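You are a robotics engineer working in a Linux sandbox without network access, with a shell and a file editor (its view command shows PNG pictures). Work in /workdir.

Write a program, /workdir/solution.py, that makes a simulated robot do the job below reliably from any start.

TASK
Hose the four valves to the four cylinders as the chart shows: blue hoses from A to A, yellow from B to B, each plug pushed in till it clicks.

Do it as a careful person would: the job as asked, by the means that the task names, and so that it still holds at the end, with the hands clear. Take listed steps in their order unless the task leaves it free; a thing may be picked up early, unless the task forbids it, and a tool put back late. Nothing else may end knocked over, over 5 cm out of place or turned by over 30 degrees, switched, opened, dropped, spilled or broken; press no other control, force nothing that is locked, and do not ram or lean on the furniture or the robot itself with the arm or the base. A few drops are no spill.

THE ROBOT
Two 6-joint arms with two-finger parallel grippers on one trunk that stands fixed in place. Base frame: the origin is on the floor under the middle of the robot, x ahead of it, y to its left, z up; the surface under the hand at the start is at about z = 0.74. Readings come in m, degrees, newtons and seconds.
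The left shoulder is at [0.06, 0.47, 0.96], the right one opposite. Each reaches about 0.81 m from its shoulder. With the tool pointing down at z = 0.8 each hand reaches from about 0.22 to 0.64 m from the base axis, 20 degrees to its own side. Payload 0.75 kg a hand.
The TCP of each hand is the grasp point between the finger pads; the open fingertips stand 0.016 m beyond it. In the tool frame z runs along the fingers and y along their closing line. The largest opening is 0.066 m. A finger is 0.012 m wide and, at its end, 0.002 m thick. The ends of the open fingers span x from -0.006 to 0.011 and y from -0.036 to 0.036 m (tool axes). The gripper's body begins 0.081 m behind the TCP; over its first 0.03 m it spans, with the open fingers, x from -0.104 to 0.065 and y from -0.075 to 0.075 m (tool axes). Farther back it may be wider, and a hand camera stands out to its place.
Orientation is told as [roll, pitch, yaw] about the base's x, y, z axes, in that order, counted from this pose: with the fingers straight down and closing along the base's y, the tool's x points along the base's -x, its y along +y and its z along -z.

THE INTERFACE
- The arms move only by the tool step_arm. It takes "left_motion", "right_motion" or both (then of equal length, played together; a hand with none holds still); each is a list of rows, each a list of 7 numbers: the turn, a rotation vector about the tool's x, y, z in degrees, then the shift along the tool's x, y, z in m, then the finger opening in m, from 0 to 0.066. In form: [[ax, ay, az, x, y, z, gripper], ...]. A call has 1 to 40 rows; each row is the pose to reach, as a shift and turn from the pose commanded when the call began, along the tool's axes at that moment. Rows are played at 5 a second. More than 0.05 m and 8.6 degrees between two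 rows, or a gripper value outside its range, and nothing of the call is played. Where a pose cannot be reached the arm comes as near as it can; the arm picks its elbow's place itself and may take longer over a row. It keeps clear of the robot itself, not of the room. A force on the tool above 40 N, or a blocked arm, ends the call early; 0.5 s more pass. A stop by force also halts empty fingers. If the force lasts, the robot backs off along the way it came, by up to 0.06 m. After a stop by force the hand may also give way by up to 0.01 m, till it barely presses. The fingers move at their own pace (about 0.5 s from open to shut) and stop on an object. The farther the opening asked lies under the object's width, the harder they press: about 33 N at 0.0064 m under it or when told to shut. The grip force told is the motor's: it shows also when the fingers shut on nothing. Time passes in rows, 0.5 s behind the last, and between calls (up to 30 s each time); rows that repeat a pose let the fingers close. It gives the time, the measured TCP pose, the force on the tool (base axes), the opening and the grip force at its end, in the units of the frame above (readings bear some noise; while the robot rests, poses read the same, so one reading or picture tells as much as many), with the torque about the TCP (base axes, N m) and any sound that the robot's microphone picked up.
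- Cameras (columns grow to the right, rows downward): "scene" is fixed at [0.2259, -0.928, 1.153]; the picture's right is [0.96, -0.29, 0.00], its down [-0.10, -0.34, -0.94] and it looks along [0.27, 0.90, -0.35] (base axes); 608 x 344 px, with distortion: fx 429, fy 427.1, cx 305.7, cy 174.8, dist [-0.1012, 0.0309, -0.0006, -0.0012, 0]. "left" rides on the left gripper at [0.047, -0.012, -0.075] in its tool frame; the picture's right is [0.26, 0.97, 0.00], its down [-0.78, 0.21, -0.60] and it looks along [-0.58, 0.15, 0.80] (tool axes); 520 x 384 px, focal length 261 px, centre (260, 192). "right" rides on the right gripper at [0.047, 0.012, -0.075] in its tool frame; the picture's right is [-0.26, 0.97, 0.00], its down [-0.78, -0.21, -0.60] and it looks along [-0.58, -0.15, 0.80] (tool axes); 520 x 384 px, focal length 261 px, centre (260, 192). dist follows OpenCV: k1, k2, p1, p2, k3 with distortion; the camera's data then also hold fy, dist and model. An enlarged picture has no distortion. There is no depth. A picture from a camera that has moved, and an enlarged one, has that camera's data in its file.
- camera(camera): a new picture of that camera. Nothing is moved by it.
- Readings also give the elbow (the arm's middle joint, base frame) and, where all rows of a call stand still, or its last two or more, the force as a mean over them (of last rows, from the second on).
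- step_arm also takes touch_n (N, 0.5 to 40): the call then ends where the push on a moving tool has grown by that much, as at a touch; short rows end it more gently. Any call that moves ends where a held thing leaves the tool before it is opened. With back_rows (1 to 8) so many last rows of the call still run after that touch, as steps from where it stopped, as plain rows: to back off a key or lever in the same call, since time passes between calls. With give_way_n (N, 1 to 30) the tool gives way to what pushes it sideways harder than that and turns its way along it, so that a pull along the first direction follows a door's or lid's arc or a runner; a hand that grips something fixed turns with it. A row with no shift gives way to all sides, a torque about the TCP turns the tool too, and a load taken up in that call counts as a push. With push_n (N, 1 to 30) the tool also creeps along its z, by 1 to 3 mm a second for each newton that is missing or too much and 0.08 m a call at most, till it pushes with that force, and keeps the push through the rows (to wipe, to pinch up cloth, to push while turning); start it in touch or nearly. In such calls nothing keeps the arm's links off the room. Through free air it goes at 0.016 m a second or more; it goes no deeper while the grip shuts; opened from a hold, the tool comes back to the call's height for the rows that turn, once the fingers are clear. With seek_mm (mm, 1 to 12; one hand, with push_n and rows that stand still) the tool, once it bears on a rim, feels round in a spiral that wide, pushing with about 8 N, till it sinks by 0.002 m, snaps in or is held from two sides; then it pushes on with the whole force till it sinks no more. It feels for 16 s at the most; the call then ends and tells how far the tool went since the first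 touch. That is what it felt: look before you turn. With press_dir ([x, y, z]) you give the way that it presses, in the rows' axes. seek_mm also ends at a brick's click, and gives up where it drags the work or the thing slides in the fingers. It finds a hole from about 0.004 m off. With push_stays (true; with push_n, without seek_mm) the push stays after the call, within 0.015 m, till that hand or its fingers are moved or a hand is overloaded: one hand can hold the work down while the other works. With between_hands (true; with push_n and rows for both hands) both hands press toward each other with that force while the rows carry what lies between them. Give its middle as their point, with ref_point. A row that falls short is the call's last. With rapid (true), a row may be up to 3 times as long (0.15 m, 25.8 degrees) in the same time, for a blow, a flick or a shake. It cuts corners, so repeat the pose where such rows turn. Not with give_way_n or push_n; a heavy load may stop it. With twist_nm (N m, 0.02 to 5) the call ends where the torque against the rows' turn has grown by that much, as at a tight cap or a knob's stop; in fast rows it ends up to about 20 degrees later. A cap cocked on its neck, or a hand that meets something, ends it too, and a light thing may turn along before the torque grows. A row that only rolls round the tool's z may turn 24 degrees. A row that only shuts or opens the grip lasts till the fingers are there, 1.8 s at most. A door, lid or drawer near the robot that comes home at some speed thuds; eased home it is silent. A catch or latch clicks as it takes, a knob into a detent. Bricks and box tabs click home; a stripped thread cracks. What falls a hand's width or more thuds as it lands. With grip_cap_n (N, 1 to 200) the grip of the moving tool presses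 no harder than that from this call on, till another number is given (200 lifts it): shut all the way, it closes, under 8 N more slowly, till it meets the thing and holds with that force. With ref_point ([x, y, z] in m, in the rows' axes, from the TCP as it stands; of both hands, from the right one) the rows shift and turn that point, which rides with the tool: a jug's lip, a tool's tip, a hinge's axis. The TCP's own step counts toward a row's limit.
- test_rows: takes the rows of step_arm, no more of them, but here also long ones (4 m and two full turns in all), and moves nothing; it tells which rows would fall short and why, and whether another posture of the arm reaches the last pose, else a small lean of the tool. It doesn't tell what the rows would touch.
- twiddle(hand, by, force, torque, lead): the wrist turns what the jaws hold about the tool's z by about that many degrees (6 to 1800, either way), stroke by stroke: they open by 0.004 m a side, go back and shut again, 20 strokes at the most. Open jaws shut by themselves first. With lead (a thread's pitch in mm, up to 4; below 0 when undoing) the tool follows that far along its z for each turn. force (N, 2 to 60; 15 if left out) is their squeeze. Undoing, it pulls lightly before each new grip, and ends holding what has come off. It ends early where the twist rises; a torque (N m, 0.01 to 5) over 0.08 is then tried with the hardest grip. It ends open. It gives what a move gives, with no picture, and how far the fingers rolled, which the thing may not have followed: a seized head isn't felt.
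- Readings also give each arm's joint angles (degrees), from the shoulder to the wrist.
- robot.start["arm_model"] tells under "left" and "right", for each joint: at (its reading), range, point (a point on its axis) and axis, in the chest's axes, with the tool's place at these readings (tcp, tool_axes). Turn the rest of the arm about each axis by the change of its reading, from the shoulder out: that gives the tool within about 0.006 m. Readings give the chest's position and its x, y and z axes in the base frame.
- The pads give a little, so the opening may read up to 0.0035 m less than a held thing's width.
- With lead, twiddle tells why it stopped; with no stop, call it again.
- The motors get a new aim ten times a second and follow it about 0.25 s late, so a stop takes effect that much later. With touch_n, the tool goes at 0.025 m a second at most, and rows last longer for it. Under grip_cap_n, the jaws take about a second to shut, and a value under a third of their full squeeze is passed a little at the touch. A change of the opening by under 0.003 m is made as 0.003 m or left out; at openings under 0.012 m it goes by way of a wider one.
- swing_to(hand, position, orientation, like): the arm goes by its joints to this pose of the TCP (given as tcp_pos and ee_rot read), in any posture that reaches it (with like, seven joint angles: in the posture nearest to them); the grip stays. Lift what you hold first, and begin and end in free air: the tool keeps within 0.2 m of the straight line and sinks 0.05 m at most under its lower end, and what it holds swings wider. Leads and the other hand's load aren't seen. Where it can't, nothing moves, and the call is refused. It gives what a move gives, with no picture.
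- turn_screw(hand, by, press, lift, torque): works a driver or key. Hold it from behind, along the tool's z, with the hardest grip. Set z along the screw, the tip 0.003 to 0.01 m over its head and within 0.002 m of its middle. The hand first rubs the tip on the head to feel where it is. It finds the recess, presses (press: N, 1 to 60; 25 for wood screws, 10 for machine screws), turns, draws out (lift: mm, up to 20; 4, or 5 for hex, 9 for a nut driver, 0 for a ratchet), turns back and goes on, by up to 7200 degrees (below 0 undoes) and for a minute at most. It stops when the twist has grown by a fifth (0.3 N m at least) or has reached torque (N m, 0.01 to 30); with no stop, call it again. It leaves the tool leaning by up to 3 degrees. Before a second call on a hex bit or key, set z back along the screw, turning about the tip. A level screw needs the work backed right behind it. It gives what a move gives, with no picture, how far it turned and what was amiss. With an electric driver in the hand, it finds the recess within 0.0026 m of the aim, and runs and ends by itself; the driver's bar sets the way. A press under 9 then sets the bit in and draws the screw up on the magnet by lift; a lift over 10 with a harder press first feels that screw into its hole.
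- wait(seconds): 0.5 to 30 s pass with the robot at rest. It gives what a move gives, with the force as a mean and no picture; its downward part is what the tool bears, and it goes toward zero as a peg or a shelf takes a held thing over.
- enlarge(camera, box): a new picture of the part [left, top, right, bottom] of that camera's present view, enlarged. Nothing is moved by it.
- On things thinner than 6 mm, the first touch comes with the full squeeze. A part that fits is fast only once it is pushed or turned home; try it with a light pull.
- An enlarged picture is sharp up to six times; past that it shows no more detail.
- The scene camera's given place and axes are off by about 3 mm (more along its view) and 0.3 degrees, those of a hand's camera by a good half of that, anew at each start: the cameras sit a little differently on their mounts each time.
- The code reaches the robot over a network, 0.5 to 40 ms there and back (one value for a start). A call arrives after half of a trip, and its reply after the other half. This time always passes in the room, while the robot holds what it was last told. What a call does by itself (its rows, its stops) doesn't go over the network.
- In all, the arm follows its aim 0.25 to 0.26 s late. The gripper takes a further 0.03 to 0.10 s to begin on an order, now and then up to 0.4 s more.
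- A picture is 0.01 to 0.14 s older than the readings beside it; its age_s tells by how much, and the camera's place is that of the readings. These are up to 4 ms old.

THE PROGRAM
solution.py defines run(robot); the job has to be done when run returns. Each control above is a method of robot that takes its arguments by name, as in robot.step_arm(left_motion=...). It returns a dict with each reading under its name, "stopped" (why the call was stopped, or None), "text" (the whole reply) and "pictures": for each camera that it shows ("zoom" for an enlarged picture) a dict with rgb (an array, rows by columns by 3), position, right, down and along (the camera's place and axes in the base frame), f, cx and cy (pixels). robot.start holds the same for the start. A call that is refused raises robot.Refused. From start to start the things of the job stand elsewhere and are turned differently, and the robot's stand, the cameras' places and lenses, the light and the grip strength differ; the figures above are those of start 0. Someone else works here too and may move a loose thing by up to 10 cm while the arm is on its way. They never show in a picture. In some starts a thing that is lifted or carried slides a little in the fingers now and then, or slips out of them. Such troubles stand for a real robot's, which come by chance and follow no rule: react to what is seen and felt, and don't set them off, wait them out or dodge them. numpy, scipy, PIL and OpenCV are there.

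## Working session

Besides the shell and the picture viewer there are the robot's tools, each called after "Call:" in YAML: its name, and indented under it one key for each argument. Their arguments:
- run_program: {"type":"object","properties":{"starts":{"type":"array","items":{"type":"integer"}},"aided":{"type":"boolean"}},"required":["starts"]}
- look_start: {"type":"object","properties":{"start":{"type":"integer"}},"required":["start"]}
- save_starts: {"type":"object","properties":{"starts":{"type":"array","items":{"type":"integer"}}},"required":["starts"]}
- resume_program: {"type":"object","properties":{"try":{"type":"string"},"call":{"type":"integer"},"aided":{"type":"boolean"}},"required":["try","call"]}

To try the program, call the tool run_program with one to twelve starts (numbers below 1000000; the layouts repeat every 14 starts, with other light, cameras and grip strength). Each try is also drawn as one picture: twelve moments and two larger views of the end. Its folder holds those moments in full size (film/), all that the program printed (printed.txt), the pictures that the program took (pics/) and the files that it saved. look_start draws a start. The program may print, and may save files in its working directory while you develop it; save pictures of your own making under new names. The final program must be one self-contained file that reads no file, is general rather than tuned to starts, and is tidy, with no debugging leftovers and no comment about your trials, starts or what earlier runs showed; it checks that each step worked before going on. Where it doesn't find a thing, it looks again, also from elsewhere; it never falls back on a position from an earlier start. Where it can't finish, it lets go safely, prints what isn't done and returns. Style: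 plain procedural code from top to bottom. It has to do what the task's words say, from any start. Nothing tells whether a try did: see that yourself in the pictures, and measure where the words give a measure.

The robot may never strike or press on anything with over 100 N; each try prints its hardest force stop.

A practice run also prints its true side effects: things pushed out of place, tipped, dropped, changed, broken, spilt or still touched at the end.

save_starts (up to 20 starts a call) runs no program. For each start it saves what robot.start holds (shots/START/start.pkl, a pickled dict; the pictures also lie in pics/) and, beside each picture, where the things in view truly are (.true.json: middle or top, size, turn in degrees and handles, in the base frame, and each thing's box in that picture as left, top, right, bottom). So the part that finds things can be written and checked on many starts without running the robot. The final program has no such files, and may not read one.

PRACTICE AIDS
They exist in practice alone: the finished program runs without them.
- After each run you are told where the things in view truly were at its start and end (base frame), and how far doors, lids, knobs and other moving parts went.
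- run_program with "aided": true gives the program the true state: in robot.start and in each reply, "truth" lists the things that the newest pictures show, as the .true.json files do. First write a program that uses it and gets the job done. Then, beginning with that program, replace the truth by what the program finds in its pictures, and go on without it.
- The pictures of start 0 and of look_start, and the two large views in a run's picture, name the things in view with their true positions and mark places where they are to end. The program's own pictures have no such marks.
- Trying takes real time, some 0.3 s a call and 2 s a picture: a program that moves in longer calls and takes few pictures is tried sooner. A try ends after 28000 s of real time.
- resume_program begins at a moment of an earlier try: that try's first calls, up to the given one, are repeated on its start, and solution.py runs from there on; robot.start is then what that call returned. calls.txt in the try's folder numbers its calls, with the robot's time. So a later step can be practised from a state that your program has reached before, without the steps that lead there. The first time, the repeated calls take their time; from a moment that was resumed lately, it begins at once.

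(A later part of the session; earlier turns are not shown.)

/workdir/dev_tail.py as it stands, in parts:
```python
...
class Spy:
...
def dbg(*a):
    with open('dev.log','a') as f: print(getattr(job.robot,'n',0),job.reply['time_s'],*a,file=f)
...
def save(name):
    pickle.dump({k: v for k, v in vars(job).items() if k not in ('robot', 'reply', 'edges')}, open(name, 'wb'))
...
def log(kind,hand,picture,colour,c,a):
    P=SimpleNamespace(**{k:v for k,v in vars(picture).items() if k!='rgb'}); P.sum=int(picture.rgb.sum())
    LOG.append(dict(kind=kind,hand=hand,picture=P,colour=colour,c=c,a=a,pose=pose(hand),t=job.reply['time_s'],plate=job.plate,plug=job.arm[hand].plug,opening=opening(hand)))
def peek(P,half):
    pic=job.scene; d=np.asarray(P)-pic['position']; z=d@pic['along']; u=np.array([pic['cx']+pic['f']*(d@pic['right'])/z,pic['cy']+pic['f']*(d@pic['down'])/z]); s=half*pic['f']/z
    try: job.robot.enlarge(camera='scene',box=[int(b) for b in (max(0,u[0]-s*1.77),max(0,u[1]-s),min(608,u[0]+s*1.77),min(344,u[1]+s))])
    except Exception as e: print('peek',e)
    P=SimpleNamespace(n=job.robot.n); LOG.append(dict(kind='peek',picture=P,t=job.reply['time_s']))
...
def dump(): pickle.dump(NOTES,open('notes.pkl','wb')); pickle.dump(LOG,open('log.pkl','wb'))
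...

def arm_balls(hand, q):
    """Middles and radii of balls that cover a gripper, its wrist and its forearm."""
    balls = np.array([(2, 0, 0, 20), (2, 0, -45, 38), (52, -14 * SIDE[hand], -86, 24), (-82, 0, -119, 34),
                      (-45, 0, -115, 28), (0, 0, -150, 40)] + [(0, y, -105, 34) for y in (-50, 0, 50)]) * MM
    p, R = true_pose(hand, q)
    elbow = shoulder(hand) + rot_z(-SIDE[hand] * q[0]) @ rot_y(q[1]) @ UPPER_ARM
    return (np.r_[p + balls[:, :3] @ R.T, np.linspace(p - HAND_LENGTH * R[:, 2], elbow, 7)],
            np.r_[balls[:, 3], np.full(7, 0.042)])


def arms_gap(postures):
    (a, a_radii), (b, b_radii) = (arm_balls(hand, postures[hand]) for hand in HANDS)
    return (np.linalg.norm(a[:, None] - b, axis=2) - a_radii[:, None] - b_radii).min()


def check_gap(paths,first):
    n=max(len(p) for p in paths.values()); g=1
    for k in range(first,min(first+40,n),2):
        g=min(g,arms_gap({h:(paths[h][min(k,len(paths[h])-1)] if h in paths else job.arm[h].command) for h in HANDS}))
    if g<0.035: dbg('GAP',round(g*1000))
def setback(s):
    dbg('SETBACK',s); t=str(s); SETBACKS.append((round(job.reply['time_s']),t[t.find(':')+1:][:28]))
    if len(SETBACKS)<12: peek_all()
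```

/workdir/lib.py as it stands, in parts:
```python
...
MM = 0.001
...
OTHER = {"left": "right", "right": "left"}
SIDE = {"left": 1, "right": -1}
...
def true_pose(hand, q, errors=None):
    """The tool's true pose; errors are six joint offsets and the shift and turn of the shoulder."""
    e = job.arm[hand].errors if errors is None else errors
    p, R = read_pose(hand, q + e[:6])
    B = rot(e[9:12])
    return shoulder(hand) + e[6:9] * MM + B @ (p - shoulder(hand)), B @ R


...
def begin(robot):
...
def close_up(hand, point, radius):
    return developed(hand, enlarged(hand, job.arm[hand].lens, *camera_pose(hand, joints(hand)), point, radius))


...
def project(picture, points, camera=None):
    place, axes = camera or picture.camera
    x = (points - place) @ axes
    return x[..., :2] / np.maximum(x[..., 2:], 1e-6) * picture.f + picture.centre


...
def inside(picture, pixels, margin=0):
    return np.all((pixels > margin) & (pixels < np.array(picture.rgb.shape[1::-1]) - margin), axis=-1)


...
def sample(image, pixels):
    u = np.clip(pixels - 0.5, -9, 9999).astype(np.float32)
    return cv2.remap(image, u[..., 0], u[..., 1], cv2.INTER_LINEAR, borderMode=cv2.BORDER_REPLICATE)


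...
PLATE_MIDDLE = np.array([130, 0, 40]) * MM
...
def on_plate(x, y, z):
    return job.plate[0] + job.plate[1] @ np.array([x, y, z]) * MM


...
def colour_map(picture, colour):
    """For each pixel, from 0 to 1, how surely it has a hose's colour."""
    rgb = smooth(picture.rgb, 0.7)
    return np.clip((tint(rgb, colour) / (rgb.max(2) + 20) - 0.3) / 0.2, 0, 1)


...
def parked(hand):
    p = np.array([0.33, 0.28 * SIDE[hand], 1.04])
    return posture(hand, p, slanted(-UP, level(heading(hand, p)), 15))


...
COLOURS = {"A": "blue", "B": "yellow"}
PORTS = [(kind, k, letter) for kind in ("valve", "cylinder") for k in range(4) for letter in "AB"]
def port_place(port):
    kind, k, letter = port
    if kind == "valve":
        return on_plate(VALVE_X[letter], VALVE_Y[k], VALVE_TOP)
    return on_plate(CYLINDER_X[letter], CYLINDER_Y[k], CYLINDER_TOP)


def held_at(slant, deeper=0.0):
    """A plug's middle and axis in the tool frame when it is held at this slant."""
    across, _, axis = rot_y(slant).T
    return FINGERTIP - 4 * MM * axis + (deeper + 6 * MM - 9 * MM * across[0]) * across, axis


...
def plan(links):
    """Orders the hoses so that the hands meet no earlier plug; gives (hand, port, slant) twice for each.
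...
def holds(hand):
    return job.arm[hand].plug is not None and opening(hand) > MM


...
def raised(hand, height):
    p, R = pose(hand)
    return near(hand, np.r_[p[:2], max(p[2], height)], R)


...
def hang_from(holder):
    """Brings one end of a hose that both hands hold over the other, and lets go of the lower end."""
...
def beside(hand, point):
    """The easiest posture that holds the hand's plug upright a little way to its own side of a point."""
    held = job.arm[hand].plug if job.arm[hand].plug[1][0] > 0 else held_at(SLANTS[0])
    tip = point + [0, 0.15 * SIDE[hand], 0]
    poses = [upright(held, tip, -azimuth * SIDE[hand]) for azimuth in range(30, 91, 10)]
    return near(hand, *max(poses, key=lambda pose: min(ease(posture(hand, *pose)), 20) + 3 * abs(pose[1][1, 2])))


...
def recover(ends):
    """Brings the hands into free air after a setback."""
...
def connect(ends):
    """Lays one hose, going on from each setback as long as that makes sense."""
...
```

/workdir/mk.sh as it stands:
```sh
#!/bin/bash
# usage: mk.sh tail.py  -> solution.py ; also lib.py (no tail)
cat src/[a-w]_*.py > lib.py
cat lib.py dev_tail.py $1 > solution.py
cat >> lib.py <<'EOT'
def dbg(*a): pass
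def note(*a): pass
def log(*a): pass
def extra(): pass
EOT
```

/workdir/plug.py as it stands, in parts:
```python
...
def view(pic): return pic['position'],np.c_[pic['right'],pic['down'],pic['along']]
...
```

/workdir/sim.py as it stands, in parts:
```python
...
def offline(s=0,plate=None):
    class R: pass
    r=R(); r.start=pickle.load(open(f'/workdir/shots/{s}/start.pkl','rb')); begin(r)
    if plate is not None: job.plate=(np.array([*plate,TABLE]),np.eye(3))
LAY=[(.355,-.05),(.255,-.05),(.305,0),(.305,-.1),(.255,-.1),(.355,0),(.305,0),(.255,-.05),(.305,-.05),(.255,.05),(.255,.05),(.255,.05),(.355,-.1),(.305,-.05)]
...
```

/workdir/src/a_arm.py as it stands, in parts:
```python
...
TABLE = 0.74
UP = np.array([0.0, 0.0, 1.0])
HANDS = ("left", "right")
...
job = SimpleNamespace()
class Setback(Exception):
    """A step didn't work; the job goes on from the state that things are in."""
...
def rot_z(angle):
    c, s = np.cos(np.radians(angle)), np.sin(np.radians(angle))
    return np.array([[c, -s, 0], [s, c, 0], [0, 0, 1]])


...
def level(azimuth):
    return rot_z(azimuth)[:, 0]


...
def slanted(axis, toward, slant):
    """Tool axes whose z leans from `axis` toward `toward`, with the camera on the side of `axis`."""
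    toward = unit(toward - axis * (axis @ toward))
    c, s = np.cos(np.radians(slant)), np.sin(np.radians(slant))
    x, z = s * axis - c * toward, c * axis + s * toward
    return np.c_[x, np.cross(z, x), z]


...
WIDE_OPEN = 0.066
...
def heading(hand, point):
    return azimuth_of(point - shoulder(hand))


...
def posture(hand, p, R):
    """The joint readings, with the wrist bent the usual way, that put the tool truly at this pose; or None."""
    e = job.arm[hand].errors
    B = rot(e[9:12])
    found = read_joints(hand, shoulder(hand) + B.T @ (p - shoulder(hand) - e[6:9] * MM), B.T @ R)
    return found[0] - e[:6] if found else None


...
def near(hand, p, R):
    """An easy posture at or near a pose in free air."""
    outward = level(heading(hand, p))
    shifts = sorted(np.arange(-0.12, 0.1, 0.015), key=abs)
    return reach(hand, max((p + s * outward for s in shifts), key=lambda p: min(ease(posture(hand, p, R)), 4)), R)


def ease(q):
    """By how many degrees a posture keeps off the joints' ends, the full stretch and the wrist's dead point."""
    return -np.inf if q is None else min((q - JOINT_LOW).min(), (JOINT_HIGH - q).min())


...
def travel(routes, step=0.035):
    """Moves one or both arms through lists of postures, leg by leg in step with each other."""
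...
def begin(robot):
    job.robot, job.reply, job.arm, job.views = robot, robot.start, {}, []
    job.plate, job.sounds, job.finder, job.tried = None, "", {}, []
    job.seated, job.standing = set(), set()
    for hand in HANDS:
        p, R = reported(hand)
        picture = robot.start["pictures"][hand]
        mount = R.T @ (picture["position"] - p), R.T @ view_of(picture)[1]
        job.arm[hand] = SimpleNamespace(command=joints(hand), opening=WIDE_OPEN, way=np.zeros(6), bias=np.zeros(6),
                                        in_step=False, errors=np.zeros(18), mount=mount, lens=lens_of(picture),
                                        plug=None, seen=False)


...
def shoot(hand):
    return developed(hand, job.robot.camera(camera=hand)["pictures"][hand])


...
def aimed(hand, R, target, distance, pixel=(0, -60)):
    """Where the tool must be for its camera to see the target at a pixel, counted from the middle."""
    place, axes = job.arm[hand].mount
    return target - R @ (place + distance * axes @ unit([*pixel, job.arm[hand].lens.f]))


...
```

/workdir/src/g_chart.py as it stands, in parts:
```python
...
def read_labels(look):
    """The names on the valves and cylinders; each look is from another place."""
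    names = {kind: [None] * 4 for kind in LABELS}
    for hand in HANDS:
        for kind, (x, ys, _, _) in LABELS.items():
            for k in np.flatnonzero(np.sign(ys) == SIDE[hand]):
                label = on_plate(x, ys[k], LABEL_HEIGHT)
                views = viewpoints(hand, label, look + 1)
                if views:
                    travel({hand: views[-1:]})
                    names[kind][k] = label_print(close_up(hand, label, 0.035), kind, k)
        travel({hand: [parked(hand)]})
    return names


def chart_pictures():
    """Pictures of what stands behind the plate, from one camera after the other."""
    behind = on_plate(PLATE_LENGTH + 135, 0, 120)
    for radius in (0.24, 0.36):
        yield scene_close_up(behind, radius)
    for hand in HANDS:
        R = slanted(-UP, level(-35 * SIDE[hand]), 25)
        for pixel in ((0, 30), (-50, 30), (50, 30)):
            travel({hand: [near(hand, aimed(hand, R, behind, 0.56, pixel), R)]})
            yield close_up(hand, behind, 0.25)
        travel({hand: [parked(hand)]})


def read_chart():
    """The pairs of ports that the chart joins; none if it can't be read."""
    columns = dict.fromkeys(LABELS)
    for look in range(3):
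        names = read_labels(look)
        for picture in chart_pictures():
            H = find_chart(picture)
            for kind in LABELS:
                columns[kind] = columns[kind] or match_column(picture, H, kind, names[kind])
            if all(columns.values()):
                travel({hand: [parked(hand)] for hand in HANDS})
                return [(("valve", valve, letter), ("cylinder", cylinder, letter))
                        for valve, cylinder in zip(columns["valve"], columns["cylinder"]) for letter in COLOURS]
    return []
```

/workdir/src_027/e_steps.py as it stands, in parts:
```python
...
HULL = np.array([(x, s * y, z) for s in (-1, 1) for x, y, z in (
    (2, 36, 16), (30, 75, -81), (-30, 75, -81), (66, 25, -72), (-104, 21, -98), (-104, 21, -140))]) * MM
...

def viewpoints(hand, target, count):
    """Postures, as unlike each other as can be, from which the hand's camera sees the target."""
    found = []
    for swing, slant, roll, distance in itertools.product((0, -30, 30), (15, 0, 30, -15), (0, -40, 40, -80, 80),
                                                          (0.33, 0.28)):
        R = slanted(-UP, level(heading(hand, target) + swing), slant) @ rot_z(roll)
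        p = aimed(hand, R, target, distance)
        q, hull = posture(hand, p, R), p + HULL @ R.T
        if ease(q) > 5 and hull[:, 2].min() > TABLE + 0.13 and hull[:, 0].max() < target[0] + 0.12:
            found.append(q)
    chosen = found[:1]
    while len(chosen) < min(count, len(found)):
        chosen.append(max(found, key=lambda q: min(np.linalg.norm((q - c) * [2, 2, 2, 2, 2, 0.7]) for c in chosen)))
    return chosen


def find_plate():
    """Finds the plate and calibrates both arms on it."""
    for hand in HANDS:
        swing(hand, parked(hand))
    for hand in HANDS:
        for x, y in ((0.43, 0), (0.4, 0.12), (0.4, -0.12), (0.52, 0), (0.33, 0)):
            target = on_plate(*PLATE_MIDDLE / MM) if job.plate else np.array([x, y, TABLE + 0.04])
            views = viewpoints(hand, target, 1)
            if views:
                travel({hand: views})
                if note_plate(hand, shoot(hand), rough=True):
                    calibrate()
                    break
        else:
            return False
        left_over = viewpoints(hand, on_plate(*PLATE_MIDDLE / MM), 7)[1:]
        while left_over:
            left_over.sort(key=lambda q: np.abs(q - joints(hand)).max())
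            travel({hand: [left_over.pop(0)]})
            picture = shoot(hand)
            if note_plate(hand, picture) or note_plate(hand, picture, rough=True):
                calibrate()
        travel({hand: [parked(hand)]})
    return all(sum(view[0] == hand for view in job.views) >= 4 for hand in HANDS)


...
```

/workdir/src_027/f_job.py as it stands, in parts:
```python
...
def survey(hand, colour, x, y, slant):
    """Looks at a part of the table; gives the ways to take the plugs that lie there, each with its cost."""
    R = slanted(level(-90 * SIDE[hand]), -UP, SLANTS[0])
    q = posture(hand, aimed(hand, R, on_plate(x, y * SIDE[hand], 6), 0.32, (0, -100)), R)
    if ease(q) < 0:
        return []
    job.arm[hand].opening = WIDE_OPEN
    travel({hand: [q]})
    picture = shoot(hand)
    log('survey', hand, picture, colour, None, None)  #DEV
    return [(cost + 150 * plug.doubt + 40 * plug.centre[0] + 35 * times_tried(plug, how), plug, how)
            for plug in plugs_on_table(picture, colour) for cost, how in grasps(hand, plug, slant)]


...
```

```bash
cd /workdir && python3 - <<'E'
import re
def sub(f,a,b,n=1):
    s=open(f).read(); assert s.count(a)>=1,(f,a); open(f,'w').write(s.replace(a,b) if n==0 else s.replace(a,b,n))
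sub('src/e_steps.py','''def viewpoints(hand, target, count):
    """Postures, as unlike each other as can be, from which the hand's camera sees the target."""
    found = []
    for swing, slant, roll, distance in itertools.product((0, -30, 30), (15, 0, 30, -15), (0, -40, 40, -80, 80),
                                                          (0.33, 0.28)):
        R = slanted(-UP, level(heading(hand, target) + swing), slant) @ rot_z(roll)
        p = aimed(hand, R, target, distance)
        q, hull = posture(hand, p, R), p + HULL @ R.T
        if ease(q) > 5 and hull[:, 2].min() > TABLE + 0.13 and hull[:, 0].max() < target[0] + 0.12:
''','''def look_from(hand, q):
    job.arm[hand].opening = WIDE_OPEN
    travel({hand: [q]})


def viewpoints(hand, target, count, higher=0.0):
    """Postures, as unlike each other as can be, from which the hand's camera sees the target."""
    found = []
    for yaw, slant, roll, distance in itertools.product((0, -30, 30), (15, 0, 30, -15), (0, -40, 40, -80, 80),
                                                        (0.33, 0.28)):
        R = slanted(-UP, level(heading(hand, target) + yaw), slant) @ rot_z(roll)
        p = aimed(hand, R, target, distance + higher)
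        q, hull = posture(hand, p, R), p + HULL @ R.T
        if ease(q) > 5 and hull[:, 2].min() > TABLE + 0.13 + higher and hull[:, 0].max() < target[0] + 0.12:
''')
sub('src/e_steps.py','''                travel({hand: views})
''','''                look_from(hand, views[0])
''')
sub('src/e_steps.py','travel({hand: [left_over.pop(0)]})','look_from(hand, left_over.pop(0))')
sub('src/e_steps.py','''        else:
            return False
''','''        else:
            raise Setback("the plate isn't in sight")
''')
sub('src/e_steps.py','''    return all(sum(view[0] == hand for view in job.views) >= 4 for hand in HANDS)
''','''    if any(sum(view[0] == hand for view in job.views) < 4 for hand in HANDS):
        raise Setback("the plate shows in too few views")
''')
sub('src/e_steps.py','''    """Finds the plate and calibrates both arms on it."""
''','''    """Finds the plate and calibrates both arms on it."""
    job.plate, job.views = None, []
''')
sub('src/a_arm.py','''    job.robot, job.reply, job.arm, job.views = robot, robot.start, {}, []
    job.plate, job.sounds, job.finder, job.tried = None, "", {}, []
''','''    job.robot, job.reply, job.arm = robot, robot.start, {}
    job.sounds, job.finder, job.tried = "", {}, []
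''')
sub('src/f_job.py','''    job.arm[hand].opening = WIDE_OPEN
    travel({hand: [q]})
    picture = shoot(hand)''','''    look_from(hand, q)
    picture = shoot(hand)''')
sub('src/g_chart.py','travel({hand: views[-1:]})','look_from(hand, views[-1])')
sub('src/g_chart.py','travel({hand: [near(hand, aimed(hand, R, behind, 0.56, pixel), R)]})','look_from(hand, near(hand, aimed(hand, R, behind, 0.56, pixel), R))')
sub('src/g_chart.py','''    """The pairs of ports that the chart joins; none if it can't be read."""''','''    """The pairs of ports that the chart joins."""''')
sub('src/g_chart.py','''    return []
''','''    raise Setback("the chart can't be read")
''')
E
grep -n "ABOVE_LOOPS\|def raised" src/*.py | head -3; cat sim.py | head -40
```

```text
src/f_job.py:6:ABOVE_LOOPS = 0.19  # a laid hose may stand this high over its ports
src/f_job.py:88:def raised(hand, height):
src/f_job.py:339:    place, height = port_place(port), ABOVE_LOOPS
from lib import *
import pickle
np.set_printoptions(precision=4,suppress=True,linewidth=160)
def offline(s=0,plate=None):
    class R: pass
    r=R(); r.start=pickle.load(open(f'/workdir/shots/{s}/start.pkl','rb')); begin(r)
    if plate is not None: job.plate=(np.array([*plate,TABLE]),np.eye(3))
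LAY=[(.355,-.05),(.255,-.05),(.305,0),(.305,-.1),(.255,-.1),(.355,0),(.305,0),(.255,-.05),(.305,-.05),(.255,.05),(.255,.05),(.255,.05),(.355,-.1),(.305,-.05)]
from PIL import Image
def draw_fit(e,c,a,size=300,half=0.028):
    pic=e.picture; u0=project(pic,c); s=size/2/(half*pic.f/np.linalg.norm(c-pic.camera[0]))
    A=np.array([[s,0,size/2-s*(u0[0]-.5)],[0,s,size/2-s*(u0[1]-.5)]]); im=cv2.warpAffine(pic.rgb,A,(size,size),flags=cv2.INTER_CUBIC)
    im=np.uint8(255*(im/255.)**0.7)
    for u in project(pic,outline(pic.camera[0],c,a)[0]): cv2.circle(im,np.int32((u-u0)*s+size/2),1,(255,0,0),-1)
    for u,w in zip(e.goals,e.weights):
        if w>0.03: cv2.circle(im,np.int32((u-u0)*s+size/2),1,(0,255,0),-1)
    return im
def sheet(ims,cols,out='/workdir/m.png'):
    h=max(i.shape[0] for i in ims); w=max(i.shape[1] for i in ims); W=np.zeros((h*((len(ims)+cols-1)//cols),w*cols,3),np.uint8)
    for k,i in enumerate(ims): W[k//cols*h:k//cols*h+i.shape[0],k%cols*w:k%cols*w+i.shape[1]]=i
    Image.fromarray(W).save(out)
def scatter(series,title='',size=(420,330),lines=()):
    X=np.concatenate([s[0] for s in series]); Y=np.concatenate([s[1] for s in series]); im=np.full((size[1],size[0],3),255,np.uint8)
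    x0,x1,y0,y1=X.min(),X.max(),Y.min(),Y.max(); dx=(x1-x0)*.06+1e-9; dy=(y1-y0)*.06+1e-9
    f=lambda x,y:(int((x-x0+dx)/(x1-x0+2*dx)*size[0]),int(size[1]-(y-y0+dy)/(y1-y0+2*dy)*size[1]))
    cv2.line(im,f(x0,0),f(x1,0),(190,190,190)); cv2.line(im,f(0,y0),f(0,y1),(190,190,190))
    for a,b in lines: cv2.line(im,f(x0,a*x0+b),f(x1,a*x1+b),(0,0,0))
    for k,s in enumerate(series):
        for x,y in zip(s[0],s[1]): cv2.circle(im,f(x,y),2,[(220,0,0),(0,0,220),(0,150,0),(200,120,0),(150,0,150),(0,150,150)][k%6],-1)
    cv2.putText(im,f'{title} x {x0:.2f}..{x1:.2f} y {y0:.2f}..{y1:.2f}',(4,14),0,.45,(0,0,0),1); cv2.rectangle(im,(0,0),(size[0]-1,size[1]-1),(0,0,0))
    return im
```

```bash
cd /workdir && cat > src/h_run.py <<'E'


# ---------------------------------------------------------------- from start to end

def insist(step):
    """Runs a step with empty hands, and again after a setback."""
    for _ in range(2):
        try:
            return step()
        except Setback as trouble:
            setback(trouble)  #DEV
            recover([(hand, None, None) for hand in HANDS])
    return step()


def check_ports():
    """Looks over the laid hoses and keeps as seated only the ports in which a plug of the right colour shows."""
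    middle, unseen = on_plate(*PLATE_MIDDLE / MM), set(job.seated)
    ring = np.array([level(a) + UP for a in range(0, 360, 30)]) * 4 * MM
    for hand in HANDS:
        for q in viewpoints(hand, middle, 3, higher=0.14):
            if unseen:
                look_from(hand, q)
                picture = close_up(hand, middle, 0.2)
                found = {letter: colour_map(picture, colour) for letter, colour in COLOURS.items()}
                dbg('check', hand, [round(float(sample(found[port[2]], project(picture, port_place(port) + ring[None])).mean()), 2) for port in PORTS])  #DEV
                log('check', hand, picture, None, None, None)  #DEV
                for port in list(unseen):
                    pixels = project(picture, port_place(port) + ring[None])
                    if inside(picture, pixels).all() and sample(found[port[2]], pixels).mean() > 0.4:
                        unseen.remove(port)
        travel({hand: [parked(hand)]})
    job.seated -= unseen


def set_down(ends):
    """Lowers a hose that can't be laid, lets go of it and parks the hands."""
    tethered = any(port in job.seated | job.standing for _, port, _ in ends)
    for hand in HANDS:
        try:
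            if holds(hand) and holds(OTHER[hand]):
                hang_from(hand)
            if holds(hand):
                spot = on_plate(135, -150 * SIDE[hand], 110) if tethered else on_plate(135, 90 * SIDE[hand], 20)
                travel({hand: [raised(hand, 0.97), beside(hand, spot + 0.12 * UP), beside(hand, spot)]}, step=0.02)
        except Setback as trouble:
            print(f"The {hand} hand can't lower its plug: {trouble}.")
        job.arm[hand].plug = None
        recover([(hand, None, None)])


def still_open(links):
    return [link for link in links if not job.seated.issuperset(link)]


def lay_hoses(links):
    for _ in range(3):
        for ends in plan(still_open(links)):
            save('state_%d.pkl' % job.robot.n); dbg('HOSE', ends)  #DEV
            if not connect(ends):
                set_down(ends)
                raise Setback("a hose can't be plugged in")
        insist(check_ports)
        if not still_open(links):
            return
    raise Setback("a plug doesn't stay in its port")


def run(robot):
    begin(robot)
    links = []
    try:
        insist(find_plate)
        links = insist(read_chart)
        lay_hoses(links)
        print("Done: all eight hoses are plugged in as the chart shows.")
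    except Setback as trouble:
        recover([(hand, None, None) for hand in HANDS])
        print(f"Stopped: {trouble}.")
        missing = [f"{COLOURS[letter]} hose from valve {valve + 1} to cylinder {cylinder + 1} (counted from the left)"
                   for (_, valve, letter), (_, cylinder, _) in still_open(links)]
        print("Not done:", "; ".join(missing) if links else "all hoses")
E
cat > tail.py <<'E'
_run=run
def run(robot):
    job.scene={k:v for k,v in robot.start['pictures']['scene'].items() if k!='rgb'}
    try: _run(Spy(robot))
    finally:
        peek(on_plate(140,0,90),0.14); dump(); print('seated',len(job.seated),SETBACKS[:10],len(SETBACKS))
E
./mk.sh tail.py; cat > /tmp/t1.py <<'E'
import sys; sys.path.insert(0,'/workdir')
from sim import *
exec(open('/workdir/dev_tail.py').read().split('def check_gap')[0].split('def arm_balls')[1].join(['def arm_balls','']))
for L in sorted(set(LAY)):
    offline(0,L); out=[]
    for h in HANDS:
        V=viewpoints(h,on_plate(*PLATE_MIDDLE/MM),3,0.14)
        out.append((len(V),[int(1000*arms_gap({h:q,OTHER[h]:parked(OTHER[h])})) for q in V],[round(true_pose(h,q)[0][2],2) for q in V]))
        for tether,spot in enumerate((on_plate(135, 90 * SIDE[h], 20),on_plate(135, -150 * SIDE[h], 110))):
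            job.arm[h].plug=held_at(48)
            try:
                q=beside(h,spot); p,R=true_pose(h,q); out.append(((p-job.plate[0])*1000).round().astype(int).tolist())
            except Setback as e: out.append(str(e))
    print(L,str(out).replace('np.float64',''))
E
python3 /tmp/t1.py
```

```text
(0.255, -0.1) [(3, [230, 191, 256], [(1.09), (1.05), (1.11)]), [135, 247, 54], [135, 7, 144], (3, [402, 176, 223], [(1.09), (1.09), (1.05)]), [135, -247, 54], [135, -7, 144]]
(0.255, -0.05) [(3, [273, 120, 395], [(1.09), (1.08), (1.06)]), [135, 247, 54], [135, 7, 144], (3, [361, 167, 194], [(1.09), (1.09), (1.05)]), [135, -247, 54], [135, -7, 144]]
(0.255, 0.05) [(3, [359, 165, 193], [(1.09), (1.09), (1.05)]), [135, 247, 54], [135, 7, 144], (3, [275, 123, 156], [(1.09), (1.05), (1.09)]), [135, -247, 54], [135, -7, 144]]
(0.305, -0.1) [(3, [218, 140, 221], [(1.09), (1.05), (1.07)]), [135, 247, 54], [134, 7, 144], (3, [390, 156, 333], [(1.09), (1.08), (1.09)]), [135, -247, 54], [135, -7, 144]]
(0.305, -0.05) [(3, [262, 323, 165], [(1.09), (1.09), (1.05)]), [135, 247, 54], [135, 7, 144], (3, [349, 300, 156], [(1.09), (1.14), (1.09)]), [135, -247, 54], [135, -7, 144]]
(0.305, 0) [(3, [305, 128, 220], [(1.09), (1.09), (1.09)]), [135, 247, 54], [135, 7, 144], (3, [307, 129, 221], [(1.09), (1.09), (1.09)]), [135, -247, 54], [135, -7, 144]]
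(0.355, -0.1) [(3, [204, 332, 222], [(1.09), (1.06), (1.05)]), [135, 247, 54], [129, 5, 144], (3, [375, 352, 153], [(1.09), (1.14), (1.09)]), [135, -247, 54], [135, -7, 144]]
(0.355, -0.05) [(3, [248, 297, 119], [(1.09), (1.11), (1.05)]), [135, 247, 54], [134, 7, 144], (3, [335, 121, 275], [(1.09), (1.09), (1.09)]), [135, -247, 54], [135, -7, 144]]
(0.355, 0) [(3, [291, 91, 375], [(1.09), (1.05), (1.09)]), [135, 247, 54], [135, 7, 144], (3, [293, 92, 374], [(1.09), (1.05), (1.09)]), [135, -247, 54], [135, -7, 144]]
```

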